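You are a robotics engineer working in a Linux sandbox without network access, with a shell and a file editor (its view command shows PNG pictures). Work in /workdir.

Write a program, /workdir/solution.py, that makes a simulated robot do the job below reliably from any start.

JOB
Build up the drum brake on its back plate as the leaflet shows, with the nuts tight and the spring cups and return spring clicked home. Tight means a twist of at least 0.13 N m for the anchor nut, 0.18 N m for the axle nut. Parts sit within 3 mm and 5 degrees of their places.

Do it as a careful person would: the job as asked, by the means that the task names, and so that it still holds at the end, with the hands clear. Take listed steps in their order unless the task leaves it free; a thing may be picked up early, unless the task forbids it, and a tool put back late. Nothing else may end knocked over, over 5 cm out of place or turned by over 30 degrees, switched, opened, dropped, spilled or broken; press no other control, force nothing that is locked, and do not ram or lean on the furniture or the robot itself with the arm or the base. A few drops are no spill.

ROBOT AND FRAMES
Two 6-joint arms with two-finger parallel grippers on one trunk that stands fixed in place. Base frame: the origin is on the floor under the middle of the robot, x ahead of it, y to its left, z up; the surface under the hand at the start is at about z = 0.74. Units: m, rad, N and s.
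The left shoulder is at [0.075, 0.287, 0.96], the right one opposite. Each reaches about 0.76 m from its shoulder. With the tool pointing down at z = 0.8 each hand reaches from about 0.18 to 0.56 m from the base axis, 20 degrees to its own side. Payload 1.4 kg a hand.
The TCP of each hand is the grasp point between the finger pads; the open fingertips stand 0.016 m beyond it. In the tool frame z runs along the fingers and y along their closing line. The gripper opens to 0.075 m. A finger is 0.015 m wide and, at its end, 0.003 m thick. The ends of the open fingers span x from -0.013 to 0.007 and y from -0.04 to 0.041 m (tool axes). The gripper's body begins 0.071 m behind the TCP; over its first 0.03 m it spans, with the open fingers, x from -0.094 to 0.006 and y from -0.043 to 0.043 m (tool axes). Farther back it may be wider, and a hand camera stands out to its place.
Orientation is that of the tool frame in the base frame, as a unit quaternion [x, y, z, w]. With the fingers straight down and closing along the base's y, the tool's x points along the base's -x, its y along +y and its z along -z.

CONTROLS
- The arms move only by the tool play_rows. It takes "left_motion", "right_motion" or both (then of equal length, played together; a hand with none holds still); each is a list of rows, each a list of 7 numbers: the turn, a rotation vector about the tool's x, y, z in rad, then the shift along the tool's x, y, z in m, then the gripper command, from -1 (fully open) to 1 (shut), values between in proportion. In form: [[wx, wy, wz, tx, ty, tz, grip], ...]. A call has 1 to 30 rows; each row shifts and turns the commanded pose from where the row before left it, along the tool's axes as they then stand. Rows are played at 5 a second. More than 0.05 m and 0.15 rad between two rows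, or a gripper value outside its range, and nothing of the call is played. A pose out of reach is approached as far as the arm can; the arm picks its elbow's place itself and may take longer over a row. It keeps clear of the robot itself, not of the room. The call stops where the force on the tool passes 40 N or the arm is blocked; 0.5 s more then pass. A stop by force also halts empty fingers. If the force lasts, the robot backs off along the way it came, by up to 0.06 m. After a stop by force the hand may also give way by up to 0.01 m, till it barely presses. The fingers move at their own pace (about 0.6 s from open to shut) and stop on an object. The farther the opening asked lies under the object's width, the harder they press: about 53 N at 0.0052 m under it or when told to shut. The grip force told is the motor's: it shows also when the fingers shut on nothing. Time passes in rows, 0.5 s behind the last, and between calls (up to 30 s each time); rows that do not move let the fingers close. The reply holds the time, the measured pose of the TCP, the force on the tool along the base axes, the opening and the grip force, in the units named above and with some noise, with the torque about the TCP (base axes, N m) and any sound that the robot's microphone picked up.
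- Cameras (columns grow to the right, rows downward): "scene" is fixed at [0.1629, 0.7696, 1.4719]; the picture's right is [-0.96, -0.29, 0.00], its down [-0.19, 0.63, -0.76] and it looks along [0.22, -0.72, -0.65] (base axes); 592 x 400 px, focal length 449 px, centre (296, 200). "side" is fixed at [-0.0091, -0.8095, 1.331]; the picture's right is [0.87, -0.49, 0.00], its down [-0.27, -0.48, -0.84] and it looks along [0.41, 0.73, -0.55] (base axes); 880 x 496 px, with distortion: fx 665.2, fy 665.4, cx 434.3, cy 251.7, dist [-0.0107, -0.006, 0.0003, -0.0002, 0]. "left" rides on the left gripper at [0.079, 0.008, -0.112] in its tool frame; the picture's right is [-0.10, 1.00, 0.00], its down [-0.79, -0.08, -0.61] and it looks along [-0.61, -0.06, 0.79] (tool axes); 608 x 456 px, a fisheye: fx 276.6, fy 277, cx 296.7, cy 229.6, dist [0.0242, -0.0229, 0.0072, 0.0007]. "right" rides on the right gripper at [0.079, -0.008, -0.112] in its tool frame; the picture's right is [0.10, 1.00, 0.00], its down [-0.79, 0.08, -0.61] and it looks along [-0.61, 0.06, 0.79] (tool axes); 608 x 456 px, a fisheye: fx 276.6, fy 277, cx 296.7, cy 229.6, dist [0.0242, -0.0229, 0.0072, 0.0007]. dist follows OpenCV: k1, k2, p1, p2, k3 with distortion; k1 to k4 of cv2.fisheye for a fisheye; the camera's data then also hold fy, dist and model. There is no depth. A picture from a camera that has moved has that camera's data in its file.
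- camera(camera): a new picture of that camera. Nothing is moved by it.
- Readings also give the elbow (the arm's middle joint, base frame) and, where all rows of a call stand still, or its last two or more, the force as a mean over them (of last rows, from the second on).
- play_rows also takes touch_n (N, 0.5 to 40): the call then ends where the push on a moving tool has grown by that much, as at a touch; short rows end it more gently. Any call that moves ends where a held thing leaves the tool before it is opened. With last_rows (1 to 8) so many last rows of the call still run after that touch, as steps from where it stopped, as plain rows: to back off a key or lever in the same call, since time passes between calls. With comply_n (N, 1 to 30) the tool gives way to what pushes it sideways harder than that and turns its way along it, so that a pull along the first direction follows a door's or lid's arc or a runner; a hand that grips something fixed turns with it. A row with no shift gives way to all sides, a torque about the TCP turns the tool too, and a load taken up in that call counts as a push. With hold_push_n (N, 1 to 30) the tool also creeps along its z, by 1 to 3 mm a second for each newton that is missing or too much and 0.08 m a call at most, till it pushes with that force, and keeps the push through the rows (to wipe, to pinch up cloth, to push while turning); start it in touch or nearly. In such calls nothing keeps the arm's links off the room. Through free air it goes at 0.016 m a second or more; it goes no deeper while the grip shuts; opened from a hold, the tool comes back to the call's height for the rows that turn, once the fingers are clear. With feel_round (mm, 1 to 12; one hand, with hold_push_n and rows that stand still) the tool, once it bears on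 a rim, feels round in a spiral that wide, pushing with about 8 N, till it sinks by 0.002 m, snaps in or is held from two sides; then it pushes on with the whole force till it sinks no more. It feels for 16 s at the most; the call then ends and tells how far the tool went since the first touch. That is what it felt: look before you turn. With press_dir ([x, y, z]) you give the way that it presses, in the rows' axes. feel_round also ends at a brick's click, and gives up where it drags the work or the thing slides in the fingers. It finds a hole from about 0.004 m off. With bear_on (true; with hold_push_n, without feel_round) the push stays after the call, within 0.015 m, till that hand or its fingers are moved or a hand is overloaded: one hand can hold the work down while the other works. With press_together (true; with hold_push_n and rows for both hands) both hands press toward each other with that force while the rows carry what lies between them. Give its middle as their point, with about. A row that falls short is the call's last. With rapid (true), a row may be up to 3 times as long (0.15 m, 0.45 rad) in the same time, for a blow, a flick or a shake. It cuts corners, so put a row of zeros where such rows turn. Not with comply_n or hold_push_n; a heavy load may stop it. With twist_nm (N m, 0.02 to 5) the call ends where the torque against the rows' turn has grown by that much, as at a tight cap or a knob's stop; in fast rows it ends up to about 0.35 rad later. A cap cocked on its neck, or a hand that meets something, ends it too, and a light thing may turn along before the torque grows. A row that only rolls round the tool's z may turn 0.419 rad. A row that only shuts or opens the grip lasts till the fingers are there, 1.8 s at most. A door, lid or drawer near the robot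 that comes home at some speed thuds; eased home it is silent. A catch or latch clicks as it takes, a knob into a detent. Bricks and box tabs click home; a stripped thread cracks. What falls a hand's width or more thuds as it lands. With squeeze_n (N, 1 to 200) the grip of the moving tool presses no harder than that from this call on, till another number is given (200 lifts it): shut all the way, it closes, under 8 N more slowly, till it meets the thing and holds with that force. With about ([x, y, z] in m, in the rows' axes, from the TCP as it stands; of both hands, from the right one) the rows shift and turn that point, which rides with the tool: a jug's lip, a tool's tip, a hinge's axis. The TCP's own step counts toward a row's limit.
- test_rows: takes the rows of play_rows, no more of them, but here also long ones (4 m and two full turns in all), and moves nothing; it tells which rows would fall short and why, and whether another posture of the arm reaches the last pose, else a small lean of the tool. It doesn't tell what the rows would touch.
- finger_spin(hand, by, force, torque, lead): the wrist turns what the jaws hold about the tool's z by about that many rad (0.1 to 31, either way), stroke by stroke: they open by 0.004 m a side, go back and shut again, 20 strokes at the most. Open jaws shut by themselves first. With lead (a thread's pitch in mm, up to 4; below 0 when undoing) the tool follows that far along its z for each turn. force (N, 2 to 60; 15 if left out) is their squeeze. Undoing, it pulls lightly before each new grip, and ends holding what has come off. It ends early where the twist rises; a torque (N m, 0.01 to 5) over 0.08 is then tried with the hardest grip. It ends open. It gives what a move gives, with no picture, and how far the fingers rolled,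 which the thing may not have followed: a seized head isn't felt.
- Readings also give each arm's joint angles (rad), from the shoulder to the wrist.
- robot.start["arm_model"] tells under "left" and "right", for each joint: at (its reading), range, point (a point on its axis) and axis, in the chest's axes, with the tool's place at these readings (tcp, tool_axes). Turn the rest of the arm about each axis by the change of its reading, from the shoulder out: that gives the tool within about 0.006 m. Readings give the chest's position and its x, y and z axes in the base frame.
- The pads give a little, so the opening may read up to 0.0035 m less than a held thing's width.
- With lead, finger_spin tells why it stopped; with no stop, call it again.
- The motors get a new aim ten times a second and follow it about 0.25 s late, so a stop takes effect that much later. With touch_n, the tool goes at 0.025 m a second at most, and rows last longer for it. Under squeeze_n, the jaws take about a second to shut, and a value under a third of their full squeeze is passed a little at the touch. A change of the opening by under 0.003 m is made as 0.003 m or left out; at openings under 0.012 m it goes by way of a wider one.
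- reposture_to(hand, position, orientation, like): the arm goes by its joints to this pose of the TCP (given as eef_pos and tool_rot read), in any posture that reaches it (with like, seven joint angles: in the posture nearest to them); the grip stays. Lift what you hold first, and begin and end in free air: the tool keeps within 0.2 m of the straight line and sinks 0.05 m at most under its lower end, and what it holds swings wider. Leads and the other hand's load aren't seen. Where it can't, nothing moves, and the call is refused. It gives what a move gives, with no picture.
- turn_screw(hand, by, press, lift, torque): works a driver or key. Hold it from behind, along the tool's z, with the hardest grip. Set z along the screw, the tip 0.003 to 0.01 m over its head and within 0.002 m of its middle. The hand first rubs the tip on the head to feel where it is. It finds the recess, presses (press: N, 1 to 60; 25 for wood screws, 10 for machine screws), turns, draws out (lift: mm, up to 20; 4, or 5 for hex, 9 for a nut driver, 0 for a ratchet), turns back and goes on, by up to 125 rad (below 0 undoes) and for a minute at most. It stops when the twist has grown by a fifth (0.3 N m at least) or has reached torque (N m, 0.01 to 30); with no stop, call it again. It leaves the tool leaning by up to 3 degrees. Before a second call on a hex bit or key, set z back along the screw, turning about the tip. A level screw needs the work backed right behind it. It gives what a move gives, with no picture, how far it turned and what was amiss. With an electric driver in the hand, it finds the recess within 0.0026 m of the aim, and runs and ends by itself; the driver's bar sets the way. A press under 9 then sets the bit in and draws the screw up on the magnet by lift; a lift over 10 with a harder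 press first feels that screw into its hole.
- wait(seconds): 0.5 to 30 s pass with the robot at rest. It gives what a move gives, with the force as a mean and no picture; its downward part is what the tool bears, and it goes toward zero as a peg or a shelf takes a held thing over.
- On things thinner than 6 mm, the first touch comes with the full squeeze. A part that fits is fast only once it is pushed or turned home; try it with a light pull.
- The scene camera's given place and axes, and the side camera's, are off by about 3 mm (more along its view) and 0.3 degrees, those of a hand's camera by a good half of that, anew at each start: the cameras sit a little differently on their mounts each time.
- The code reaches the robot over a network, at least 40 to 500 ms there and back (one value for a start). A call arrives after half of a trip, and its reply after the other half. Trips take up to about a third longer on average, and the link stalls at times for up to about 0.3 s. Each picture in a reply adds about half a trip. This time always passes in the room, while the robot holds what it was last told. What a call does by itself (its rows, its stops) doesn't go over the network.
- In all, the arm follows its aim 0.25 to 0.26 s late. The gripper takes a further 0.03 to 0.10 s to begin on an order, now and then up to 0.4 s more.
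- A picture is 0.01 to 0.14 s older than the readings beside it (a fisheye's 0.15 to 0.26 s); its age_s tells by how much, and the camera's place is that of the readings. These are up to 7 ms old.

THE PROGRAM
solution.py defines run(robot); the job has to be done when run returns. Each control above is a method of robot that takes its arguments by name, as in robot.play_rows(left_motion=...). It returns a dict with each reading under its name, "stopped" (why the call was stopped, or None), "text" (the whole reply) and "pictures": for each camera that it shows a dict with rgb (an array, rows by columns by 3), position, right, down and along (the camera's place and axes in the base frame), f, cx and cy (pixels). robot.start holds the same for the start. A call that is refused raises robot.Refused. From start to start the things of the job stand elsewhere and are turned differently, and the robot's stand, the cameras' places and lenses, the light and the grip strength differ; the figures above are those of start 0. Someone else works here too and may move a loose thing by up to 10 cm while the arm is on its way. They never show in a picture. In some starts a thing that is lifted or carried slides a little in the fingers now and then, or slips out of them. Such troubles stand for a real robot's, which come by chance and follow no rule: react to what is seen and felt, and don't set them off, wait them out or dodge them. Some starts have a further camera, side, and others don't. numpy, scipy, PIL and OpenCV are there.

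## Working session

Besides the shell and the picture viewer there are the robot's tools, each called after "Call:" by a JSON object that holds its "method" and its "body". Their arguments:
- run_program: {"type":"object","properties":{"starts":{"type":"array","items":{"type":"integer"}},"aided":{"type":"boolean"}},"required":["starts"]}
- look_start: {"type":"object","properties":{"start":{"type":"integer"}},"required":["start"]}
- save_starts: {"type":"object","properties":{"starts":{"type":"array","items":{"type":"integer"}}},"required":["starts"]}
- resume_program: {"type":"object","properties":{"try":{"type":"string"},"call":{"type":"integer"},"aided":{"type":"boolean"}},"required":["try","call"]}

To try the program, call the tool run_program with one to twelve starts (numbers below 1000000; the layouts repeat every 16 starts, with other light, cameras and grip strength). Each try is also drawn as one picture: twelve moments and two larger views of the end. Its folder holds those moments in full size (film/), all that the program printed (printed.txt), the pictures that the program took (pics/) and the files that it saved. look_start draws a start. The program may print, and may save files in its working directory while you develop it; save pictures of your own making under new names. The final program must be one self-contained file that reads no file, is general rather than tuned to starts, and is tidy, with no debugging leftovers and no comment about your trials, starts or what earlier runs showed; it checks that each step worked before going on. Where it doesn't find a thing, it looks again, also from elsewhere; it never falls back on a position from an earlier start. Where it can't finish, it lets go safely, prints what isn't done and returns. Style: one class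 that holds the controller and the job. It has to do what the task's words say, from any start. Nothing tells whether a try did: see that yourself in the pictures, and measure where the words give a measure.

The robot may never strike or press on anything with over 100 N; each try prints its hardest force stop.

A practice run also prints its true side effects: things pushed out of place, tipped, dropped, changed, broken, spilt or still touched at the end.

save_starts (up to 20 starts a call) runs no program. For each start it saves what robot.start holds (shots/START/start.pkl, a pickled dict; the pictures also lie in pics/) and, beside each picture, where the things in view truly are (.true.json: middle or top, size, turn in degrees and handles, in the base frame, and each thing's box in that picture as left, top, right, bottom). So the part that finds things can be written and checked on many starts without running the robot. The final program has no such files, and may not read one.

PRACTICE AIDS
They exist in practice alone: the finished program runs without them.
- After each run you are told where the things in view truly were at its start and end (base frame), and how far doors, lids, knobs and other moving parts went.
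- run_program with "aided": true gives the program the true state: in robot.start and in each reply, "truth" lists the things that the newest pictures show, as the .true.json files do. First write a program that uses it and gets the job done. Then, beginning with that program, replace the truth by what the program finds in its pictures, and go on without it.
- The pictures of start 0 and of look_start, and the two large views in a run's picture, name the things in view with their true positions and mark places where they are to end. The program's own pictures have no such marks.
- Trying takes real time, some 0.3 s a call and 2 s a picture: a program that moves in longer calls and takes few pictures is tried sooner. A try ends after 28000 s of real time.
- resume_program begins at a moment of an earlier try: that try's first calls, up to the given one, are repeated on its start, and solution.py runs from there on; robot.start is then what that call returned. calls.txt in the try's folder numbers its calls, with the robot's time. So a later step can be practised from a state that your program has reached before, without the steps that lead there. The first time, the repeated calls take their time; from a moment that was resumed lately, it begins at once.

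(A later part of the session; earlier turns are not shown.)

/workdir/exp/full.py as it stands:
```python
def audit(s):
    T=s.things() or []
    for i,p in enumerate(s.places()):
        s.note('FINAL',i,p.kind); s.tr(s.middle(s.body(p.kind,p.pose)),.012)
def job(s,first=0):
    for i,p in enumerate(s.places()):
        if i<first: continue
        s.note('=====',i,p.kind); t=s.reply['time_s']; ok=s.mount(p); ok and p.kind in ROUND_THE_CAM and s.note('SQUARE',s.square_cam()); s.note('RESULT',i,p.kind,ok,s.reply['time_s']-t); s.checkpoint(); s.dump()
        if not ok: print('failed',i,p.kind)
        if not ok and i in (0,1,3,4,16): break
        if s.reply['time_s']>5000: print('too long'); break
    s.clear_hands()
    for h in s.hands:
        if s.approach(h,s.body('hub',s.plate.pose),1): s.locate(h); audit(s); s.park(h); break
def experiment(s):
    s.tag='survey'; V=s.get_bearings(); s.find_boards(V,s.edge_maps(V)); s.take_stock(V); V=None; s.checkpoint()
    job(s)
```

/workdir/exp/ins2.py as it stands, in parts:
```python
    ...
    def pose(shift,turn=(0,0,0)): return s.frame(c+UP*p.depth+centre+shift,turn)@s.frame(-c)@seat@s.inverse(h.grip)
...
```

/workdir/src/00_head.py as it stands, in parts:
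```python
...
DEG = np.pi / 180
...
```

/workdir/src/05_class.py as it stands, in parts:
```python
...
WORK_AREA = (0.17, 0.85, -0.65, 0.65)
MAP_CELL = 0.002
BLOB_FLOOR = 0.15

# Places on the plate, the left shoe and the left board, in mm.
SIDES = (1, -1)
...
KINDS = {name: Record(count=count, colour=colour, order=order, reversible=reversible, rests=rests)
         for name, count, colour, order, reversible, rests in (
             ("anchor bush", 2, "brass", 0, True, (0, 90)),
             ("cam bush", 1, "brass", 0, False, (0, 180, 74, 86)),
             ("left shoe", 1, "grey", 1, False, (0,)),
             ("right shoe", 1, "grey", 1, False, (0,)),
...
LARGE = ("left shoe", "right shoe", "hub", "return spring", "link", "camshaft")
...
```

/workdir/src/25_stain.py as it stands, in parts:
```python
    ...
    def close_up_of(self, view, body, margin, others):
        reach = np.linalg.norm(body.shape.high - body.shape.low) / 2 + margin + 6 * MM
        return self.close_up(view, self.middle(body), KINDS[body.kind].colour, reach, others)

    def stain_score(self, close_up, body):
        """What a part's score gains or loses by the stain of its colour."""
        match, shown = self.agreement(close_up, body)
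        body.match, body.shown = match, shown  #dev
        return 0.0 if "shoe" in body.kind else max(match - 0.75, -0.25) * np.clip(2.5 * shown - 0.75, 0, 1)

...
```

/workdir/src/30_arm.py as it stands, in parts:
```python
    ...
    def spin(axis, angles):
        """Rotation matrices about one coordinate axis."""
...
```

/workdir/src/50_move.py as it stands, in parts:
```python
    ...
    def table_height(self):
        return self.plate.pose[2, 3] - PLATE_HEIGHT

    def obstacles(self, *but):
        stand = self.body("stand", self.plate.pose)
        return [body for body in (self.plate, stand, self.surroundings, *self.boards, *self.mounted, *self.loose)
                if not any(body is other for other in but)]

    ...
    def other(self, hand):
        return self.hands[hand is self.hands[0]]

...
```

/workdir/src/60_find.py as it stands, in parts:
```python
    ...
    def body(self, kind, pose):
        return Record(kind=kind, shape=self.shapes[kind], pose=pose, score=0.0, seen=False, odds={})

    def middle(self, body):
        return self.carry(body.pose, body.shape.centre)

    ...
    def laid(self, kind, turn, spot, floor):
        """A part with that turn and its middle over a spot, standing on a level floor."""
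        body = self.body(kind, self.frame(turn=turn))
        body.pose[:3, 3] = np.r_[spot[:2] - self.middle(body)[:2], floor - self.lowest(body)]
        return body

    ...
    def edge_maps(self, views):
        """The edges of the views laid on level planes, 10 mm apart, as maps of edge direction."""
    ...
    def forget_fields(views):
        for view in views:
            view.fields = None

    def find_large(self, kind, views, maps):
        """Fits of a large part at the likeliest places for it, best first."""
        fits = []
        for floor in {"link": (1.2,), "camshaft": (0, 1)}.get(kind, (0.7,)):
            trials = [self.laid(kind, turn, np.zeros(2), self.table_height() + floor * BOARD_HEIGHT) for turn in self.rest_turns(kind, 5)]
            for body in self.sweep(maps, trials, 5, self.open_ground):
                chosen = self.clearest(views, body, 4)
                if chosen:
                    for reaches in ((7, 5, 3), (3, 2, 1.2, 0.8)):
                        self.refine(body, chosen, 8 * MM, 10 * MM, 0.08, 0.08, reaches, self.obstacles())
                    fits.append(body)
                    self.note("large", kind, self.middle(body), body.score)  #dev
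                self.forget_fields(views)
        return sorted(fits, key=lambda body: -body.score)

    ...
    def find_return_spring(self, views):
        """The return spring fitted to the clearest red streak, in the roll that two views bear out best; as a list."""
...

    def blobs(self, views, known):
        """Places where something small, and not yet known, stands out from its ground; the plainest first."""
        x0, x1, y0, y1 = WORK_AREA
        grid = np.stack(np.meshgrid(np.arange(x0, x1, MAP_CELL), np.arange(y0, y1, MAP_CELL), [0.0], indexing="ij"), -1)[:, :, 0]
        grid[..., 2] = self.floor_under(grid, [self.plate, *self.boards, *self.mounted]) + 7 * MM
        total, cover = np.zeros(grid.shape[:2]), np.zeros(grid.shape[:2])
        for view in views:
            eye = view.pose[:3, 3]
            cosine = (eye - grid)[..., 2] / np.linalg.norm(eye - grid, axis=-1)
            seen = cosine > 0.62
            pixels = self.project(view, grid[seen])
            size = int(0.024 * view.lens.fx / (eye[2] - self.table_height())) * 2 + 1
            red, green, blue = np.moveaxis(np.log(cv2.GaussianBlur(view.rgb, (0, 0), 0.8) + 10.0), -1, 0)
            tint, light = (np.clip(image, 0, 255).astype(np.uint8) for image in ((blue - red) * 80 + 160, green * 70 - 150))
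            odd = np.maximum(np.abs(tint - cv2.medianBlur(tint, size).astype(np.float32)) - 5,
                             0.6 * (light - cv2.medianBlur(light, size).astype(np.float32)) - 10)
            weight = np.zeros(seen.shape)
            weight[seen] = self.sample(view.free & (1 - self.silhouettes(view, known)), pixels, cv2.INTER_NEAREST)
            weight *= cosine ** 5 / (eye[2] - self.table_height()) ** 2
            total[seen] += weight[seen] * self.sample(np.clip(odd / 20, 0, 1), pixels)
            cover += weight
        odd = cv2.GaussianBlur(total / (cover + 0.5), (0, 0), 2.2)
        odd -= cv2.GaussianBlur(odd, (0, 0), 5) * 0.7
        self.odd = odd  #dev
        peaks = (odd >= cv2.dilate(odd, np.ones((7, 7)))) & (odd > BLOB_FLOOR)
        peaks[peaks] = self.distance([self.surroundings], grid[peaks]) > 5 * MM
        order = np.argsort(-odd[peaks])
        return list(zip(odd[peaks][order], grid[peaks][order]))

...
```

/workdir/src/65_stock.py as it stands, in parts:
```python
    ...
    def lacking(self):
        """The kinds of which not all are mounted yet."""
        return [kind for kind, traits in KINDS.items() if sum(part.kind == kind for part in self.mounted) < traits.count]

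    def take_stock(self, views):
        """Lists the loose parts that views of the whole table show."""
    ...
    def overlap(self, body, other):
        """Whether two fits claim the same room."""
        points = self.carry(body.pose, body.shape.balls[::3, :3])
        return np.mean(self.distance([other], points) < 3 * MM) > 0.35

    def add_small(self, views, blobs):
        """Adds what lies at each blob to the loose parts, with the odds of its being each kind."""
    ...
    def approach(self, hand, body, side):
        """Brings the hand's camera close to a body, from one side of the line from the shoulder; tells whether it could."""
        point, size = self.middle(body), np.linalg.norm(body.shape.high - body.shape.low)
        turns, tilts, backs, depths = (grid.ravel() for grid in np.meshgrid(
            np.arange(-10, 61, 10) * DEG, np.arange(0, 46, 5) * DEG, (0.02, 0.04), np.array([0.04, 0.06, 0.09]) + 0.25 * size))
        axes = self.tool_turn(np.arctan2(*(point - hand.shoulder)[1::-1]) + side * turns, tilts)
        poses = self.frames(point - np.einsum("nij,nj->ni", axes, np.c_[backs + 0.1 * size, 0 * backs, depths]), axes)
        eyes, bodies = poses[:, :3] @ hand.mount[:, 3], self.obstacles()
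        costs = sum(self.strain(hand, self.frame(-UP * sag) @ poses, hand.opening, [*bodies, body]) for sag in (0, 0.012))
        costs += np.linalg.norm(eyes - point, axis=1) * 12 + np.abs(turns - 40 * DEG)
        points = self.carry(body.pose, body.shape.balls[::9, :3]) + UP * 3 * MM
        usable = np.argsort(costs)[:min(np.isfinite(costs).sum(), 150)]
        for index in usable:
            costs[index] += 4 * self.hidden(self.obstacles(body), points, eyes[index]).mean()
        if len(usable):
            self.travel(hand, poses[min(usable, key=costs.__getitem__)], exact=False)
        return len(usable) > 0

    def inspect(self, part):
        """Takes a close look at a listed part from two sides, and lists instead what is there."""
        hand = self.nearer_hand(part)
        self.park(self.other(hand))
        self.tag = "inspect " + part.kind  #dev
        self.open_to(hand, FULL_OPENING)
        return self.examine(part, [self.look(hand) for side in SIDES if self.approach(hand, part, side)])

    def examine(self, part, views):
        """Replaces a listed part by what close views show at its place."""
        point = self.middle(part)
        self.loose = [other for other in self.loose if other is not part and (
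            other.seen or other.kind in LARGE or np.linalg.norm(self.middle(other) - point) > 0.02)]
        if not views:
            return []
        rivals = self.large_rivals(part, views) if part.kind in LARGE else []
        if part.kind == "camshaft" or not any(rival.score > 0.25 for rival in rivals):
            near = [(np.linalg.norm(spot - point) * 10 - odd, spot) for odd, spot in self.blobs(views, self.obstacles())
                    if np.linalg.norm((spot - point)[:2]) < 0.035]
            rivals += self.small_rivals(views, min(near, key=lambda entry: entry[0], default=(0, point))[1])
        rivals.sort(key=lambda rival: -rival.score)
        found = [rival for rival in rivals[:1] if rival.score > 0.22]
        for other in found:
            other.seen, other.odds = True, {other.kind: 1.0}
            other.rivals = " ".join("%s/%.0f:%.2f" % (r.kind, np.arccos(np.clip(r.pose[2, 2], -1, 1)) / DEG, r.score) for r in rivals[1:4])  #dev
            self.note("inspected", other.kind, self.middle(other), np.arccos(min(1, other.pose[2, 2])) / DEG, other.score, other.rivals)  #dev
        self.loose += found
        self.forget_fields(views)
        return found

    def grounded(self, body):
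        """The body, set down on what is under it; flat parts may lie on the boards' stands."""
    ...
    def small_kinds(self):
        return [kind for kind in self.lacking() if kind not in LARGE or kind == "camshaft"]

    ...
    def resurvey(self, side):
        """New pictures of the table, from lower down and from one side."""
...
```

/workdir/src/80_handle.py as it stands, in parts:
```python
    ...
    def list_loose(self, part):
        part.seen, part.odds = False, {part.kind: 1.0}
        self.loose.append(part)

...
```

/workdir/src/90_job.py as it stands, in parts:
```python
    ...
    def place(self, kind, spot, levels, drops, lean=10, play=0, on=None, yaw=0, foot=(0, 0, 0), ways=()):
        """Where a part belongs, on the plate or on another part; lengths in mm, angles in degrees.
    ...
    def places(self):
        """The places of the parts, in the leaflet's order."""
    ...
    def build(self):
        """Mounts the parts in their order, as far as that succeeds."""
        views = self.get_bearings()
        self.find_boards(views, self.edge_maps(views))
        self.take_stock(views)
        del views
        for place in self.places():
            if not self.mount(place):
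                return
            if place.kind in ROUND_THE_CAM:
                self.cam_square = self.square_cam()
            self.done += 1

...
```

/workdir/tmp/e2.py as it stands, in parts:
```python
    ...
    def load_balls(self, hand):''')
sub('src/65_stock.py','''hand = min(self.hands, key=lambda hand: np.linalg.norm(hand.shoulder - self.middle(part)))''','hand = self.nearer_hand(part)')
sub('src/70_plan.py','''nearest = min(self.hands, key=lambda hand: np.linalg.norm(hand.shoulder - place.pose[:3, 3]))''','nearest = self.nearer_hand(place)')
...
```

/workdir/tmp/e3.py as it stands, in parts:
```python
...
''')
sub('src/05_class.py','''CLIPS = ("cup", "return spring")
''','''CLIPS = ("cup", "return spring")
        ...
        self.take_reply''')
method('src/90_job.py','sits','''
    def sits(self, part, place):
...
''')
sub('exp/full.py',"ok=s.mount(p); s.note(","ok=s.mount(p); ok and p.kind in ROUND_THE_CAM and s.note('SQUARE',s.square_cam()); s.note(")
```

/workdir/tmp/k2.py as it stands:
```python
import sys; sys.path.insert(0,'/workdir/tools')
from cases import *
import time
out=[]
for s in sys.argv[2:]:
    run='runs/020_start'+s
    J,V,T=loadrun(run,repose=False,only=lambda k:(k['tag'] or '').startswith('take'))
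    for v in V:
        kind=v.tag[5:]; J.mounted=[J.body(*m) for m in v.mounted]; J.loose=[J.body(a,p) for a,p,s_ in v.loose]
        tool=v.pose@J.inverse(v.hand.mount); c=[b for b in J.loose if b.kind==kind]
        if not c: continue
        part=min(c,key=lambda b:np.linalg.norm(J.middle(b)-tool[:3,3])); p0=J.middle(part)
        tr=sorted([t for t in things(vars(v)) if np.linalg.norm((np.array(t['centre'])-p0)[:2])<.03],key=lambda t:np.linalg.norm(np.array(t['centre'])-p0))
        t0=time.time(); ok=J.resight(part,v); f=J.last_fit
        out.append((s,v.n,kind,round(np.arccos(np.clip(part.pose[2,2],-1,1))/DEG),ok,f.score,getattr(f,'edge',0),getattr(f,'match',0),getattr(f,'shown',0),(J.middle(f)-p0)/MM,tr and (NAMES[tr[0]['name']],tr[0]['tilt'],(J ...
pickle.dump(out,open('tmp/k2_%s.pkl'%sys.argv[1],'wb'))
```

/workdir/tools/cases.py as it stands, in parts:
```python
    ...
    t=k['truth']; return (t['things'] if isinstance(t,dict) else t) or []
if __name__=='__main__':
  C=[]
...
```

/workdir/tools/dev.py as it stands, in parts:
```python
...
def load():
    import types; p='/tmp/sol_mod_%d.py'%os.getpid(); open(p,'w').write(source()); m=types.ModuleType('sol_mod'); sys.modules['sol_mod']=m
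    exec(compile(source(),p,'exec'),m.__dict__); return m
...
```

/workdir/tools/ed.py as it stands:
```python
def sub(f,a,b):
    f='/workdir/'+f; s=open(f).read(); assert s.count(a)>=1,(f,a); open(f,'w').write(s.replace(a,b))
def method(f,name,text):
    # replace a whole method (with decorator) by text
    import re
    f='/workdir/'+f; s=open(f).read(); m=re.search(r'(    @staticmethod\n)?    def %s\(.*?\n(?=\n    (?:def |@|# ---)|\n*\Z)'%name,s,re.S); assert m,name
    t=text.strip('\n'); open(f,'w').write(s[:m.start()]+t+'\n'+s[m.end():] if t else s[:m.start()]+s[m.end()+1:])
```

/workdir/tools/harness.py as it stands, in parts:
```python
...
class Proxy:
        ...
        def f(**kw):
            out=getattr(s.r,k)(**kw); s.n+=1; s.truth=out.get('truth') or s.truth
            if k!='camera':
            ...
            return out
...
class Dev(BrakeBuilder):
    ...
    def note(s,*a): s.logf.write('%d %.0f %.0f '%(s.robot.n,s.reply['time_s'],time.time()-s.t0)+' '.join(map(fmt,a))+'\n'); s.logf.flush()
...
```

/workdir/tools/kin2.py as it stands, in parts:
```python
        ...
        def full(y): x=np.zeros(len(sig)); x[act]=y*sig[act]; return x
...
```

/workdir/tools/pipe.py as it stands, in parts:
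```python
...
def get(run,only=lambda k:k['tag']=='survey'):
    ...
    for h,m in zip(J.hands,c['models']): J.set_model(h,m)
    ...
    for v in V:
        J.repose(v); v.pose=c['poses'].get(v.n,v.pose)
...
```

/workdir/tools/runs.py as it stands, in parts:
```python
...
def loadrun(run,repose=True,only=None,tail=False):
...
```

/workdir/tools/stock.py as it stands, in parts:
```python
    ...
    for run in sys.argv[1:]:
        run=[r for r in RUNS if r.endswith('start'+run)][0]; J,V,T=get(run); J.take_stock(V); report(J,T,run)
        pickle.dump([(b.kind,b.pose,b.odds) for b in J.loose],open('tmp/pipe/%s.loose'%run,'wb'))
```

```bash
cd /workdir; cat tools/runs.py; cat tools/show.py; cat tools/build.py; cat tools/dry.py
```

```text
import sys; sys.path.insert(0,'/workdir/tools')
from dev import *
M=load(); R=M.Record; MM=1e-3; DEG=np.pi/180
class Stub:
    def __init__(s): s.start=pickle.load(open('/workdir/shots/0/start.pkl','rb'))
class Job(M.BrakeBuilder):
    def note(s,*a):
        if s.verbose: print(*[np.round(x,3) if isinstance(x,(float,np.ndarray,np.floating)) else x for x in a])
    def keep(s,v): pass
    verbose=False
_sh=None
def loadrun(run,repose=True,only=None,tail=False):
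    global _sh
    if _sh is not None: Job.make_shapes=lambda s:_sh
    J=Job(Stub()); _sh=J.shapes; st=pickle.load(open(run+'/state.pkl','rb')); J.plate.pose=J.surroundings.pose=st['plate']; J.plate_guess=st['plate'][:3,3].copy(); H={h.name:h for h in J.hands}
    for n,h in H.items():
        h.model,h.mount=st['hands'][n]
        if len(h.model)>18: J.set_model(h,np.r_[h.model,np.zeros(23-len(h.model))])
    J.sightings=[R(**{**x,'hand':H[x['hand']]}) for x in st['sightings']]
    V=[]; T={}; J.boards=[J.body(*b) for b in st.get('boards',[])]
    F=sorted([f for f in glob.glob(run+'/pics/*.png') if f.endswith(('left.png','right.png')) and not os.path.basename(f).startswith('000')],key=lambda f:int(os.path.basename(f).split('_')[0]))
    for k,f in zip(st['kept'],F[len(F)-len(st['kept']):] if tail else F):
        assert k['hand'] in f; f=[f]
        if only and not only(k): continue
        v=J.make_view(pic(f[0])); v.__dict__.update(k); v.hand=H[k['hand']]; v.lit=v.free.copy(); J.mask_gripper(v); v.f=f[0]
        if repose: J.repose(v)
        V.append(v); t=k['truth']
        for t in (t['things'] if isinstance(t,dict) else t or []): T[t['name'],tuple(t['centre'])]=t
    return J,V,list(T.values())
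def zoom(J,v,c,half,px=300,gamma=0.8):
    # perspective crop looking at point c, up = world z
    d=c-v.pose[:3,3]; d/=np.linalg.norm(d); r=np.cross(d,[0,0,1]); r/=np.linalg.norm(r); u=np.cross(d,r); a=np.linspace(-half,half,px); A,B=np.meshgrid(a,a)
    im=J.sample(v.rgb,J.project(v,c+A[...,None]*r+B[...,None]*u),cv2.INTER_CUBIC)[:,:,::-1]
    return (255*(im/255.)**gamma).astype(np.uint8)
def ortho(J,v,pose,x0,x1,y0,y1,z=0,ppm=4,grid=10,gamma=0.8):
    # top view in the frame 'pose' (mm); x up, y left
    xs=np.arange(x1,x0,-1/ppm); ys=np.arange(y1,y0,-1/ppm); Y,X=np.meshgrid(ys,xs)
    im=J.sample(v.rgb,J.project(v,J.carry(pose,np.stack([X,Y,0*X+z],-1)*MM)),cv2.INTER_CUBIC)[:,:,::-1]
    im=(255*(im/255.)**gamma).astype(np.uint8).copy()
    if grid:
        for x in range(int(np.ceil(x0/grid))*grid,int(x1)+1,grid):
            for y in range(int(np.ceil(y0/grid))*grid,int(y1)+1,grid):
                cv2.circle(im,(int(round((y1-y)*ppm)),int(round((x1-x)*ppm))),2 if x%50==0 and y%50==0 else 1,(0,255,255),-1)
            if x%(2*grid)==0: cv2.putText(im,str(x),(0,int((x1-x)*ppm)+4),0,.4,(0,0,255),1)
        for y in range(int(np.ceil(y0/grid))*grid,int(y1)+1,grid):
            if y%(2*grid)==0: cv2.putText(im,str(y),(int((y1-y)*ppm)-10,10),0,.4,(0,0,255),1)
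    return im
def withfound(s,only=lambda k:k['tag']=='survey'):
    J,V,T=loadrun('runs/009_start%d'%s,only=only); f=pickle.load(open('tmp/found%d.pkl'%s,'rb'))
    J.boards=[J.body(*b) for b in f['boards']]; J.loose=[J.body(*b[:2]) for b in f['B'][:5]]
    for h,m in zip(J.hands,f['models']): h.model=m
    for v in V: J.repose(v)
    for v,p in zip([v for v in V if v.tag=='survey'],f['poses']): v.pose=p
    return J,V,T
# usage: show.py run n1 n2 ... [crop x0,y0,x1,y1 via CROP] ; shows the hand pictures taken at those call numbers
import sys,glob,os,cv2,numpy as np,pickle
run='/workdir/runs/'+sys.argv[1]; st=pickle.load(open(run+'/state.pkl','rb'))
F=sorted([f for f in glob.glob(run+'/pics/*.png') if f.endswith(('left.png','right.png')) and not os.path.basename(f).startswith('000')],key=lambda f:int(os.path.basename(f).split('_')[0]))
K=st['kept']; F=F[len(F)-len(K):]; x0,y0,x1,y1=map(int,os.environ.get('CROP','200,150,400,330').split(',')); sc=float(os.environ.get('S',2)); ims=[]
for n in map(int,sys.argv[2:]):
    i=int(np.argmin([abs(k['n']-n) for k in K])); im=cv2.imread(F[i])[y0:y1,x0:x1]; im=(255*(im/255.)**.75).astype(np.uint8)
    im=cv2.resize(im,None,fx=sc,fy=sc,interpolation=cv2.INTER_CUBIC); cv2.putText(im,'%d %s'%(K[i]['n'],K[i]['tag']),(3,14),0,.5,(0,0,255),1); ims.append(im)
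c=int(os.environ.get('C',3)); ims+=[ims[0]*0]*(-len(ims)%c if len(ims)>c else 0); cv2.imwrite('/workdir/tmp/m.png',np.vstack([np.hstack(ims[i:i+c]) for i in range(0,len(ims),c)]))
import sys,re; sys.path.insert(0,'/workdir/tools')
from dev import source
s=source()
if len(sys.argv)>1: s+=open('/workdir/tools/harness.py').read()+open(sys.argv[1]).read()
else: s=''.join(l for l in s.splitlines(True) if not l.rstrip().endswith('#dev'))
compile(s,'solution.py','exec'); open('/workdir/solution.py','w').write(s); print(len(s.splitlines()),'lines')
# dry run of the whole job with a kinematic stand-in and no real vision
import sys; sys.path.insert(0,'/workdir/tools')
from fake import *
import plans,time
g={}; exec(open('/workdir/solution.py').read(),g); os.makedirs('/workdir/tmp/fake',exist_ok=True); J=plans.withtrue(sys.argv[1]); os.chdir('/workdir/tmp/fake')
D=g['Dev']
D.sight_plate=lambda *a,**k:None; D.resight=lambda *a:True
def shut(s,h,w,squeeze=0): s.set_opening(h,w); return True
D.shut=shut; D.inspect=lambda s,p:[p]; D.wiggle0=D.wiggle; D.wiggle=lambda s,h,p,f:(s.wiggle0(h,p,f)[0]*[0,0,1],0); D.sits=lambda *a:True
ch=D.click_home; D.click_home=lambda s,h,p:(ch(s,h,p),setattr(s,"snapped",True),True)[2]; to=D.turn_on; D.turn_on=lambda s,sw,n,p:(to(s,sw,n,p),s.stands_firm(sw.hand,p.kind),n.pose[2,3]<p.pose[2,3])[2]
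sh=D.sight_held
def sight_held(s,h,v): k=h.grip,h.grasp; sh(s,h,v); h.grip,h.grasp=k
D.sight_held=sight_held; sp=D.sight_placed; D.sight_placed=lambda s,v,p:(sp(s,v,p),s.body(p.kind,s.frame(np.array([0,0,.003*('nut' in p.kind)]))@p.pose))[1]
s=D(Fake(int(sys.argv[1])%16)); s.plate.pose=s.surroundings.pose=J.plate.pose; s.boards=[s.body(b.kind,b.pose) for b in J.boards]
for b in J.loose: s.list_loose(s.body(b.kind,b.pose))
s.move_both([s.stance(h,*g['PARKED']) for h in s.hands])
if os.environ.get('RS'): print(len(s.resurvey(1)),len(s.resurvey(-1)),s.reply['time_s'])
for i,p in enumerate(s.places()):
    s.note('=====',i,p.kind); t=s.reply['time_s']; t0=time.process_time(); ok=s.mount(p); print(p.kind,ok,round(s.reply['time_s']-t),round(time.process_time()-t0),end='; ',flush=True)
```

```bash
cd /workdir; export OMP_NUM_THREADS=1 OPENBLAS_NUM_THREADS=1; python - <<'E'
import pickle,numpy as np
for s in (67,71,66):
    st=pickle.load(open('runs/020_start%d/state.pkl'%s,'rb')); last=None
    for k in st['kept']:
        t=k['truth']; t=t['things'] if isinstance(t,dict) else t or []
        for x in t:
            if 'camshaft' in x['name']:
                c=(tuple(np.round(x['centre'],3)),x.get('tilt'),round(x.get('yaw',0)))
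                if c[0]!=last: print(s,k['n'],k['tag'],c); last=c[0]
    print('plate',st['plate'][:3,3].round(3))
E
grep -n "left the tool" runs/020_start*/log.txt | cut -c1-150; grep -c LOST runs/020_start*/log.txt
```

```text
67 4 survey ((np.float64(0.384), np.float64(0.354), np.float64(0.765)), 0, 26)
67 249 inspect camshaft ((np.float64(0.381), np.float64(0.354), np.float64(0.765)), 0, 30)
67 258 mount camshaft ((np.float64(0.378), np.float64(0.353), np.float64(0.802)), 0, 29)
67 263 inspect camshaft ((np.float64(0.358), np.float64(0.369), np.float64(0.749)), 87, -12)
plate [ 0.455 -0.076  0.791]
71 4 survey ((np.float64(0.343), np.float64(-0.045), np.float64(0.765)), 0, -75)
71 179 set down left shoe ((np.float64(0.345), np.float64(-0.075), np.float64(0.749)), 90, 170)
plate [ 0.506 -0.076  0.792]
66 4 survey ((np.float64(0.363), np.float64(0.096), np.float64(0.749)), 86, 91)
66 254 set down camshaft ((np.float64(0.405), np.float64(-0.362), np.float64(0.77)), 107, -156)
66 263 inspect camshaft ((np.float64(0.412), np.float64(-0.363), np.float64(0.761)), 87, -15)
plate [ 0.456 -0.026  0.792]
runs/020_start65/log.txt:1344:944 2774 4928 stopped stopped in row 7 (left hand): the held thing left the tool; the commanded pose is now the measured
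runs/020_start67/log.txt:438:247 698 1461 stopped stopped in row 12 (left hand): the held thing left the tool; the commanded pose is now the measured 
runs/020_start67/log.txt:451:259 733 1501 stopped stopped in row 9 (left hand): the held thing left the tool; the commanded pose is now the measured o
runs/020_start68/log.txt:1192:914 2658 5308 stopped stopped in row 9 (right hand): the held thing left the tool; the commanded pose is now the measure
runs/020_start70/log.txt:559:345 1074 2107 stopped stopped in row 9 (left hand): the held thing left the tool; the commanded pose is now the measured 
runs/020_start72/log.txt:802:521 1570 2859 stopped stopped in row 10 (left hand): the held thing left the tool; the commanded pose is now the measured
runs/020_start72/log.txt:981:680 2068 3802 stopped stopped in row 13 (right hand): the held thing left the tool; the commanded pose is now the measure
runs/020_start78/log.txt:389:202 663 1373 stopped stopped in row 7 (left hand): the held thing left the tool; the commanded pose is now the measured o
runs/020_start64/log.txt:0
runs/020_start65/log.txt:1
runs/020_start66/log.txt:0
runs/020_start67/log.txt:2
runs/020_start68/log.txt:0
runs/020_start69/log.txt:0
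runs/020_start70/log.txt:1
runs/020_start71/log.txt:0
runs/020_start72/log.txt:1
runs/020_start73/log.txt:0
runs/020_start77/log.txt:0
runs/020_start78/log.txt:1
```

```bash
cd /workdir; export OMP_NUM_THREADS=1 OPENBLAS_NUM_THREADS=1; python - <<'E'
import pickle,numpy as np
for s,a,b in ((71,257,266),(71,376,406),(67,259,283)):
    st=pickle.load(open('runs/020_start%d/state.pkl'%s,'rb'))
    for k in st['kept']:
        if a<=k['n']<=b: print(s,k['n'],k['tag'],k['hand'],k['pose'][:3,3].round(3) if 'pose' in k else '', [x['name'] for x in (k['truth']['things'] if isinstance(k['truth'],dict) else k['truth'] or []) if 'camshaft' in x['name']])
E
CROP=0,0,608,456 S=0.8 C=3 python tools/show.py 020_start71 259 261 380 382 384 386; cp tmp/m.png tmp/m1.png
```

```text
71 257 check right shoe right [ 0.401 -0.185  0.977] ['brake camshaft']
71 259 inspect camshaft right [ 0.347 -0.101  0.936] ['brake camshaft']
71 261 inspect camshaft right [ 0.285 -0.056  0.926] ['brake camshaft']
71 263 inspect washer right [ 0.358 -0.337  0.917] ['brake camshaft']
71 265 inspect washer right [ 0.344 -0.259  0.918] ['brake camshaft']
71 377 resurvey right [ 0.328 -0.099  0.96 ] ['brake camshaft']
71 380 inspect camshaft left [0.217 0.266 0.924] ['brake camshaft']
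71 382 inspect camshaft left [0.227 0.343 0.925] ['brake camshaft']
71 385 inspect camshaft right [ 0.327 -0.175  0.889] ['brake camshaft']
71 387 inspect camshaft right [ 0.264 -0.085  0.904] ['brake camshaft']
71 389 inspect camshaft right [ 0.297 -0.306  0.912] ['brake camshaft']
71 391 inspect camshaft right [ 0.273 -0.233  0.913] ['brake camshaft']
71 394 inspect camshaft left [0.568 0.256 0.834] ['brake camshaft']
71 396 inspect camshaft left [0.575 0.384 0.854] ['brake camshaft']
71 398 inspect washer left [0.263 0.194 0.9  ] ['brake camshaft']
71 400 inspect washer left [0.298 0.265 0.899] ['brake camshaft']
71 403 inspect washer right [ 0.358 -0.338  0.916] ['brake camshaft']
71 405 inspect washer right [ 0.343 -0.261  0.916] ['brake camshaft']
67 263 inspect camshaft left [0.376 0.291 0.927] ['brake camshaft']
67 265 inspect camshaft left [0.383 0.368 0.923] ['brake camshaft']
67 267 inspect anchor nut left [0.391 0.058 0.909] ['brake camshaft']
67 269 inspect anchor nut left [0.4   0.184 0.871] ['brake camshaft']
67 271 inspect anchor nut left [0.241 0.278 0.896] ['brake camshaft']
67 273 inspect anchor nut left [0.248 0.359 0.896] ['brake camshaft']
67 275 inspect cup left [0.566 0.271 0.852] ['brake camshaft']
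67 277 inspect cup left [0.555 0.407 0.849] ['brake camshaft']
67 280 inspect anchor nut right [ 0.176 -0.486  0.882] ['brake camshaft']
67 282 inspect anchor nut right [ 0.243 -0.419  0.887] ['brake camshaft']
```

View /workdir/tmp/m1.png

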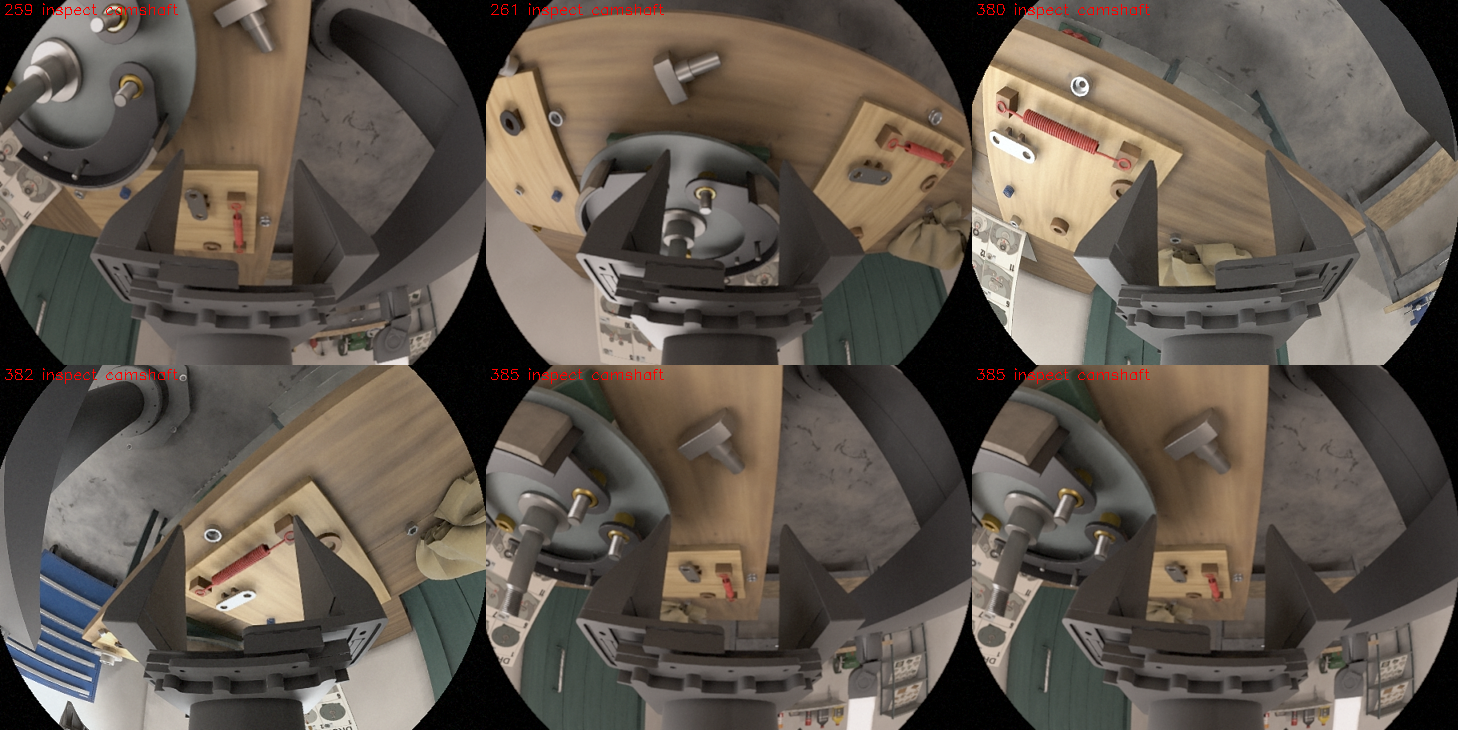

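```bash
cd /workdir; export OMP_NUM_THREADS=1 OPENBLAS_NUM_THREADS=1; cat > tmp/m1.py <<'E'
import sys; sys.path.insert(0,'/workdir/tools')
from runs import *
import time
def mounted(J,n):
    J.mounted=[]
    for i,p in zip(range(n),J.places()): J.mounted.append(J.body(p.kind,p.pose))
def rep(r): return '%s/%.0f %.2f e%s m%s %s'%(r.kind,np.arccos(np.clip(r.pose[2,2],-1,1))/DEG,r.score,[round(f.edge,2) for f in r.fits if hasattr(f,'edge')],[round(float(getattr(f,'match',0)),2) for f in r.fits],J.middle(r).round(3))
if __name__=='__main__':
  for s,ns,kind,spot,tilt in ((71,(259,261),'camshaft',(.344,-.045,.74),0),(71,(385,387),'camshaft',(.3376,-.0789,.74),86),(67,(263,265),'camshaft',(.40,.33,.74),0)):
    J,V,T=loadrun('runs/020_start%d'%s,only=lambda k:k['n'] in ns); mounted(J,5); J.verbose=True
    print(s,ns,[(t['centre'],t['tilt']) for t in T if 'camshaft' in t['name']])
    part=J.laid(kind,J.spin(1,tilt*DEG),np.array(spot),J.table_height()); J.list_loose(part)
    t=time.process_time(); print([(round(o,2),p.round(3)) for o,p in J.blobs(V,J.obstacles(part))[:8]])
    sr=J.small_rivals
    def small(v,sp): r=sr(v,sp); print('spot',sp.round(3),*[rep(x) for x in sorted(r,key=lambda x:-x.score)[:5]],sep='\n  '); return r
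    J.small_rivals=small
    J.examine(part,V); print(time.process_time()-t)
E
python tmp/m1.py
```

```text
71 (259, 261) [([0.345, -0.075, 0.749], 86)]
[(np.float64(0.57), array([ 0.402, -0.226,  0.749])), (np.float64(0.57), array([ 0.34 , -0.062,  0.749])), (np.float64(0.55), array([ 0.35 , -0.098,  0.749])), (np.float64(0.48), array([ 0.37 , -0.084,  0.749])), (np.float64(0.41), array([0.478, 0.078, 0.749])), (np.float64(0.39), array([0.468, 0.066, 0.749])), (np.float64(0.3), array([ 0.392, -0.108,  0.799])), (np.float64(0.29), array([0.436, 0.022, 0.799]))]
spot
  [ 0.34  -0.062  0.749]
  camshaft/86 0.44 e[np.float64(0.26), np.float64(0.17)] m[0.98, 0.96] [ 0.346 -0.075  0.749]
  camshaft/86 0.44 e[np.float64(0.17), np.float64(0.26)] m[0.96, 0.98] [ 0.346 -0.075  0.749]
  camshaft/83 0.31 e[np.float64(0.2), np.float64(0.13)] m[0.98, 0.96] [ 0.345 -0.076  0.758]
  camshaft/75 0.30 e[np.float64(0.11), np.float64(0.23)] m[0.96, 0.98] [ 0.345 -0.076  0.758]
  camshaft/108 0.25 e[np.float64(0.05), np.float64(0.18)] m[0.94, 0.96] [ 0.343 -0.073  0.76 ]
inspected camshaft [ 0.346 -0.075  0.749] 86.0 0.439 camshaft/86:0.44 camshaft/83:0.31 camshaft/75:0.30
3.9980614489999997
71 (385, 387) [([0.345, -0.075, 0.749], 86)]
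[(np.float64(0.56), array([ 0.34 , -0.06 ,  0.749])), (np.float64(0.49), array([ 0.352, -0.082,  0.749])), (np.float64(0.48), array([ 0.398, -0.222,  0.749])), (np.float64(0.4), array([ 0.39 , -0.072,  0.799])), (np.float64(0.22), array([ 0.262, -0.116,  0.749])), (np.float64(0.21), array([ 0.346, -0.234,  0.749])), (np.float64(0.2), array([ 0.372, -0.234,  0.749])), (np.float64(0.17), array([ 0.414, -0.142,  0.799]))]
spot
  [ 0.34  -0.06   0.749]
  camshaft/86 0.43 e[np.float64(0.19), np.float64(0.25)] m[0.97, 0.96] [ 0.346 -0.075  0.749]
  camshaft/86 0.43 e[np.float64(0.25), np.float64(0.19)] m[0.96, 0.97] [ 0.346 -0.075  0.749]
  camshaft/75 0.18 e[np.float64(0.05), np.float64(0.14)] m[0.83, 0.95] [ 0.341 -0.076  0.761]
  camshaft/117 0.13 e[np.float64(0.04), np.float64(0.03)] m[0.93, 0.89] [ 0.34  -0.077  0.763]
  camshaft/123 0.13 e[np.float64(0.01), np.float64(0.07)] m[0.88, 0.92] [ 0.34  -0.078  0.763]
inspected camshaft [ 0.346 -0.075  0.749] 86.0 0.435 camshaft/86:0.43 camshaft/75:0.18 camshaft/117:0.13
4.024254468
67 (263, 265) [([0.358, 0.369, 0.749], 87)]
[(np.float64(0.57), array([0.372, 0.368, 0.748])), (np.float64(0.56), array([0.294, 0.378, 0.748])), (np.float64(0.54), array([0.34 , 0.386, 0.748])), (np.float64(0.5), array([0.334, 0.364, 0.748])), (np.float64(0.45), array([0.402, 0.2  , 0.76 ])), (np.float64(0.44), array([0.298, 0.412, 0.748])), (np.float64(0.28), array([0.37, 0.17, 0.76]))]
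spot
  [0.4   0.33  0.766]
  camshaft/86 -0.17 e[np.float64(0.12), np.float64(0.06)] m[0.01, 0.0] [0.4   0.309 0.762]
  camshaft/0 -0.18 e[np.float64(0.1), np.float64(0.05)] m[0.0, 0.0] [0.41  0.326 0.766]
  camshaft/86 -0.21 e[np.float64(0.06), np.float64(0.07)] m[0.0, 0.01] [0.399 0.309 0.762]
  cup/90 -0.25 e[np.float64(0.07), np.float64(0.04)] m[0.0, 0.04] [0.392 0.323 0.762]
  cup/180 -0.26 e[np.float64(0.04), np.float64(0.04)] m[0.02, 0.13] [0.391 0.337 0.746]
3.4346627190000003
```

```bash
cd /workdir; export OMP_NUM_THREADS=1 OPENBLAS_NUM_THREADS=1; cat tools/ed.py; cat > tmp/e5.py <<'E'
import sys; sys.path.insert(0,'/workdir/tools')
from ed import *
F='src/65_stock.py'; G='src/60_find.py'
method(F,'take_stock','''    def take_stock(self, views, kinds, near=None):
        """Adds to the loose parts what the views show besides them: large parts of the kinds, and any small ones."""
        kinds = [kind for kind in LARGE if kind in kinds and not any(part.kind == kind and part.seen for part in self.loose)]
        maps = self.edge_maps(views) if kinds else None
        fits = [fit for kind in kinds
                for fit in (self.find_return_spring(views) if kind == "return spring" else self.find_large(kind, views, maps))]
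        for fit in sorted(fits, key=lambda fit: -fit.score):
            if fit.score > 0.2 and fit.kind in kinds and not any(self.overlap(fit, part) for part in self.loose):
                fit.odds = {fit.kind: fit.score}
                self.loose.append(fit)
                kinds.remove(fit.kind)
        self.add_small(views, self.blobs(views)[:32] if near is None else self.blobs(views, near, ROAMING)[:8])
        for part in self.loose:  #dev
            if not part.seen and (near is None or np.linalg.norm(self.middle(part) - near) < ROAMING): self.note("stock", part.kind, self.middle(part), np.arccos(min(1, part.pose[2, 2])) / DEG, {k: round(float(v), 2) for k, v in part.odds.items()})  #dev
''')
sub(F,'''            near = [(np.linalg.norm(spot - point) * 10 - odd, spot) for odd, spot in self.blobs(views, self.obstacles())
                    if np.linalg.norm((spot - point)[:2]) < 0.035]
''','''            near = [(np.linalg.norm(spot - point) * 10 - odd, spot) for odd, spot in self.blobs(views, point, 0.035)]
''')
sub(F,'''        self.loose += found
        self.forget_fields(views)
''','''        self.loose += found
        if part.odds[part.kind] > 0.3 and not any(other.kind in part.odds for other in found):
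            self.take_stock(views, [part.kind], point)
        self.forget_fields(views)
''')
sub(F,'''        """Replaces a listed part by what close views show at its place."""''','''        """Replaces a listed part by what close views show at its place, and looks round there if it has gone."""''')
method(F,'fetch','''    def promise(self, part, place):
        """How likely a listed part is to be one for a place, and how handy; any unsure small part of its colour may be."""
        alike = not part.seen and KINDS[part.kind].colour == KINDS[place.kind].colour and {part.kind, place.kind} <= {*self.small_kinds()}
        odds = part.odds.get(place.kind, part.score - 0.4 if alike and part.score > 0.25 else -np.inf)
        return (odds + 0.2 * (part.kind == place.kind) + 0.1 * abs(part.pose[2, 2]) * (1 + (odds > 0.25))
                - 0.3 * np.linalg.norm(self.middle(part) - place.pose[:3, 3]))

    def fetch(self, place, shunned):
        """Finds a loose part for a place and makes sure of it from close by; looks over the table again if need be."""
        for patience, side in ((6, 1), (5, -1), (8, 0)):
            for _ in range(patience):
                likely = [part for part in self.loose if self.promise(part, place) > -1 and not any(part is other for other in shunned)]
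                if not likely:
                    break
                part = max(likely, key=lambda part: self.promise(part, place))
                for found in [part] if part.seen else self.inspect(part):
                    if found.kind == place.kind:
                        return found
            if side:
                views = self.resurvey(side)
                self.loose = [part for part in self.loose if part.seen and (side > 0 and part.score > 0.35 or part in shunned)]
                self.take_stock(views, self.lacking())
        return None
''')
sub(F,'part in shunned)]','any(part is other for other in shunned))]')
sub(G,'''    def blobs(self, views, known):
        """Places where something small, and not yet known, stands out from its ground; the plainest first."""
        x0, x1, y0, y1 = WORK_AREA
''','''    def blobs(self, views, near=np.zeros(3), radius=1.2):
        """Places near a point where something small, and not yet known, stands out from its ground; the plainest first."""
        x0, x1, y0, y1 = np.clip(WORK_AREA, *[np.repeat(near[:2], 2) + side * (radius + 0.03) for side in (-1, 1)])
        known = self.obstacles()
''')
sub(G,'''        peaks = (odd >= cv2.dilate(odd, np.ones((7, 7)))) & (odd > BLOB_FLOOR)
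''','''        peaks = (odd >= cv2.dilate(odd, np.ones((7, 7)))) & (odd > BLOB_FLOOR) & (np.linalg.norm((grid - near)[..., :2], axis=-1) < radius)
''')
sub(G,'''                    fits.append(body)
                    self.note("large"''','''                    body.score += np.mean([self.stain_score(self.close_up_of(view, body, 0, self.obstacles()), body) for view in chosen[:2]])
                    fits.append(body)
                    self.note("large"''')
sub('src/90_job.py','self.take_stock(views)','self.take_stock(views, LARGE)')
sub('src/05_class.py','BLOB_FLOOR = 0.15\n','BLOB_FLOOR = 0.15\nROAMING = 0.13\n')
sub('exp/full.py','s.take_stock(V)','s.take_stock(V,LARGE)')
sub('tools/stock.py','J.take_stock(V)','J.take_stock(V,M.LARGE)')
E
python tmp/e5.py; grep -n "blobs(" tmp/c7.py tools/*.py tmp/k2.py | head
```

```text
def sub(f,a,b):
    f='/workdir/'+f; s=open(f).read(); assert s.count(a)>=1,(f,a); open(f,'w').write(s.replace(a,b))
def method(f,name,text):
    # replace a whole method (with decorator) by text
    import re
    f='/workdir/'+f; s=open(f).read(); m=re.search(r'(    @staticmethod\n)?    def %s\(.*?\n(?=\n    (?:def |@|# ---)|\n*\Z)'%name,s,re.S); assert m,name
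    t=text.strip('\n'); open(f,'w').write(s[:m.start()]+t+'\n'+s[m.end():] if t else s[:m.start()]+s[m.end()+1:])
```

```bash
cd /workdir; export OMP_NUM_THREADS=1 OPENBLAS_NUM_THREADS=1; python - <<'E'
import sys; sys.path.insert(0,'/workdir/tools')
from ed import *
sub('src/65_stock.py','np.c_[backs + 0.1 * size, 0 * backs, depths]','np.c_[backs, 0 * backs, depths]')
sub('tmp/m1.py','J.blobs(V,J.obstacles(part))','J.blobs(V)')
E
(python tmp/m1.py 2>&1 | tail -22 | cut -c1-200) & (time python tools/stock.py 34 39 2>&1 | cut -c1-600); wait; cat tmp/c7.py; cat tmp/c8.py; cat tools/fake.py
```

```text
4.079717538999999
67 (263, 265) [([0.358, 0.369, 0.749], 87)]
[(np.float64(0.57), array([0.372, 0.368, 0.748])), (np.float64(0.56), array([0.294, 0.378, 0.748])), (np.float64(0.54), array([0.34 , 0.386, 0.748])), (np.float64(0.5), array([0.334, 0.364, 0.748])), 
spot
  [0.4   0.33  0.766]
  camshaft/86 -0.17 e[np.float64(0.12), np.float64(0.06)] m[0.01, 0.0] [0.4   0.309 0.762]
  camshaft/0 -0.18 e[np.float64(0.1), np.float64(0.05)] m[0.0, 0.0] [0.41  0.326 0.766]
  camshaft/86 -0.21 e[np.float64(0.06), np.float64(0.07)] m[0.0, 0.01] [0.399 0.309 0.762]
  cup/90 -0.25 e[np.float64(0.07), np.float64(0.04)] m[0.0, 0.04] [0.392 0.323 0.762]
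  cup/180 -0.26 e[np.float64(0.04), np.float64(0.04)] m[0.02, 0.13] [0.391 0.337 0.746]
large camshaft [0.357 0.345 0.754] -0.047
large camshaft [0.377 0.302 0.74 ] -0.008
large camshaft [0.398 0.33  0.767] -0.184
large camshaft [0.403 0.302 0.74 ] 0.002
large camshaft [0.425 0.362 0.76 ] -0.196
large camshaft [0.363 0.335 0.777] -0.209
large camshaft [0.379 0.354 0.784] -0.173
large camshaft [0.372 0.301 0.775] -0.06
large camshaft [0.397 0.329 0.776] -0.217
large camshaft [0.448 0.348 0.764] -0.135
stock camshaft [0.358 0.37  0.749] 86.0 {'anchor nut': -0.0, 'cup': 0.11, 'camshaft': 0.45, 'roller': 0.09}
27.881778031999996
start34 L2  || extra: return spring 0.52 (-0.19 0.38); anchor nut 0.71 (0.02 -0.30); axle nut 0.71 (0.12 -0.20); roller 0.24 (0.20 -0.23); cup 0.09 (-0.19 -0.36); camshaft 0.10 (0.25 -0.22)
start39 L7  || extra: return spring 0.50 (-0.14 0.28); anchor nut 0.70 (0.03 -0.30); axle nut 0.54 (0.19 -0.36)
# runs small_rivals on the inspection cases, keeps all rivals
import sys; sys.path.insert(0,'/workdir/tools')
from cases import *
import time
C=pickle.load(open('tmp/cases.pkl','rb')); part=int(sys.argv[1]); out=[]; seen=set()
for i,c in enumerate(C):
    if c['kind'] in('return spring','left shoe','right shoe','hub','link'): continue
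    key=(c['run'],tuple(np.round(c['point'][:2]/.02)),c['truth'] and c['truth']['tilt']//10)
    if key in seen: continue
    seen.add(key)
    if len(seen)%2!=part: continue
    J,V,T=loadrun(c['run'],repose=False,only=lambda k:k['n'] in c['ns']); J.mounted=[J.body(*m) for m in V[0].mounted]
    J.loose=[J.body(a,p) for a,p,s in V[0].loose]
    for b,(a,p,s) in zip(J.loose,V[0].loose): b.seen=s
    J.lacking=lambda:list(M.KINDS)
    got=[]; old=J.fit_apart
    def spy(*a,**k): r=old(*a,**k); r.lean=a[2]>0; got.append(r); return r
    J.fit_apart=spy; t0=time.time(); found=J.examine(J.loose[c['index']],V)
    t=c['truth']; f=found[0] if found else None
    tl=lambda b:round(np.arccos(np.clip(b.pose[2,2],-1,1))/DEG)
    out.append(dict(i=i,time=time.time()-t0,found=f and (f.kind,tl(f),f.score,J.middle(f)),rivals=[(r.kind,tl(r),r.lean,J.middle(r),[(x.edge,x.match,x.shown,J.middle(x)) for x in r.fits],r.score) for r in got]))
pickle.dump(out,open('tmp/c7_%d.pkl'%part,'wb'))
import sys; sys.path.insert(0,'/workdir/tools')
from cases import *
C=pickle.load(open('tmp/cases.pkl','rb')); O=sorted(sum([pickle.load(open('tmp/c7_%d.pkl'%p,'rb')) for p in(0,1)],[]),key=lambda o:o['i'])
print(len(O),'mean time',np.mean([o['time'] for o in O])); good=[]
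for o in O:
    c=C[o['i']]; t=c['truth']; f=o['found']; name=t and NAMES[t['name']]; tt=t and t['tilt']
    fold=lambda k,x:min(x,180-x) if M.KINDS[k].reversible else x
    ok=t and f and f[0]==name and abs(fold(name,f[1])-fold(name,tt))<15
    rs=sorted(o['rivals'],key=lambda r:-r[5]); u=[]
    for r in rs:
        if not any(r[0]==x[0] and abs(fold(r[0],r[1])-fold(r[0],x[1]))<15 for x in u): u.append(r)
    if ok: good.append((f[2],f[2]-(u[1][5] if len(u)>1 else 0),np.linalg.norm((f[3]-t['centre'])[:2])/MM))
    if ok and good[-1][0]>.33 and good[-1][1]>.05: continue
    if not t and (not u or u[0][5]<.1 or u[0][5]>.45 and 'nut' in u[0][0]): continue
    print(o['i'],c['run'][-2:],'ok ' if ok else 'BAD' if t else 'non',name,tt,'|',' '.join('%s/%d%s:%.2f(e%.2f m%.2f)'%(r[0],r[1],'L'*r[2],r[5],np.mean([x[0] for x in r[4]]),np.mean([x[1] for x in r[4]])) for r in u[:3]))
g=np.array(good); print(len(g),np.percentile(g,[0,5,25,50,95,100],axis=0))
# kinematic stand-in robot that checks row limits; pictures come from a saved start
import sys; sys.path.insert(0,'/workdir/tools')
from dev import *; import base
class Fake:
    class Refused(Exception): pass
    def __init__(s,n):
        s.start=pickle.load(open('/workdir/shots/%d/start.pkl'%n,'rb')); s.t=0; s.n=n
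        s.P={h:[np.array(s.start[h+'_eef_pos']),base.Rot.from_quat(s.start[h+'_tool_rot']).as_matrix(),.075] for h in('left','right')}
    def play_rows(s,**kw):
        for h in s.P:
            rows=kw.get(h+'_motion',[]); assert len(rows)<=30
            for r in rows:
                r=np.array(r); assert np.linalg.norm(r[:3])<.15 and np.linalg.norm(r[3:6])<.05,r
                p,R,_=s.P[h]; s.P[h]=[p+R@r[3:6],R@base.Rot.from_rotvec(r[:3]).as_matrix(),(1-r[6])/2*.075]; assert base.ik(h,*s.P[h][:2]) is not None,s.P[h]
        s.t+=max(len(kw.get(h+'_motion',[])) for h in s.P)*.2+.8
        out=dict(stopped=None,text='',time_s=s.t)
        for h,(p,R,w) in s.P.items(): out.update({h+'_eef_pos':p,h+'_tool_rot':base.Rot.from_matrix(R).as_quat(),h+'_grip_width':w,h+'_contact_force':[0,0,0],h+'_wrist_torque':[0,0,0],h+'_finger_force':0})
        return out
    def camera(s,camera): return dict(text='',pictures=s.start['pictures'],truth=json.load(open('/workdir/shots/%d/pics/000_%s.true.json'%(s.n,camera))))
if __name__=='__main__':
    g={}; exec(open('/workdir/solution.py').read(),g); os.makedirs('/workdir/tmp/fake',exist_ok=True); os.chdir('/workdir/tmp/fake')
    g['Dev'].sight_plate=lambda *a,**k:None; g['Dev'].calibrate_arms=lambda *a:None
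    g['run'](Fake(int(sys.argv[1])))
real	1m33.450s
user	1m32.774s
sys	0m0.334s
```

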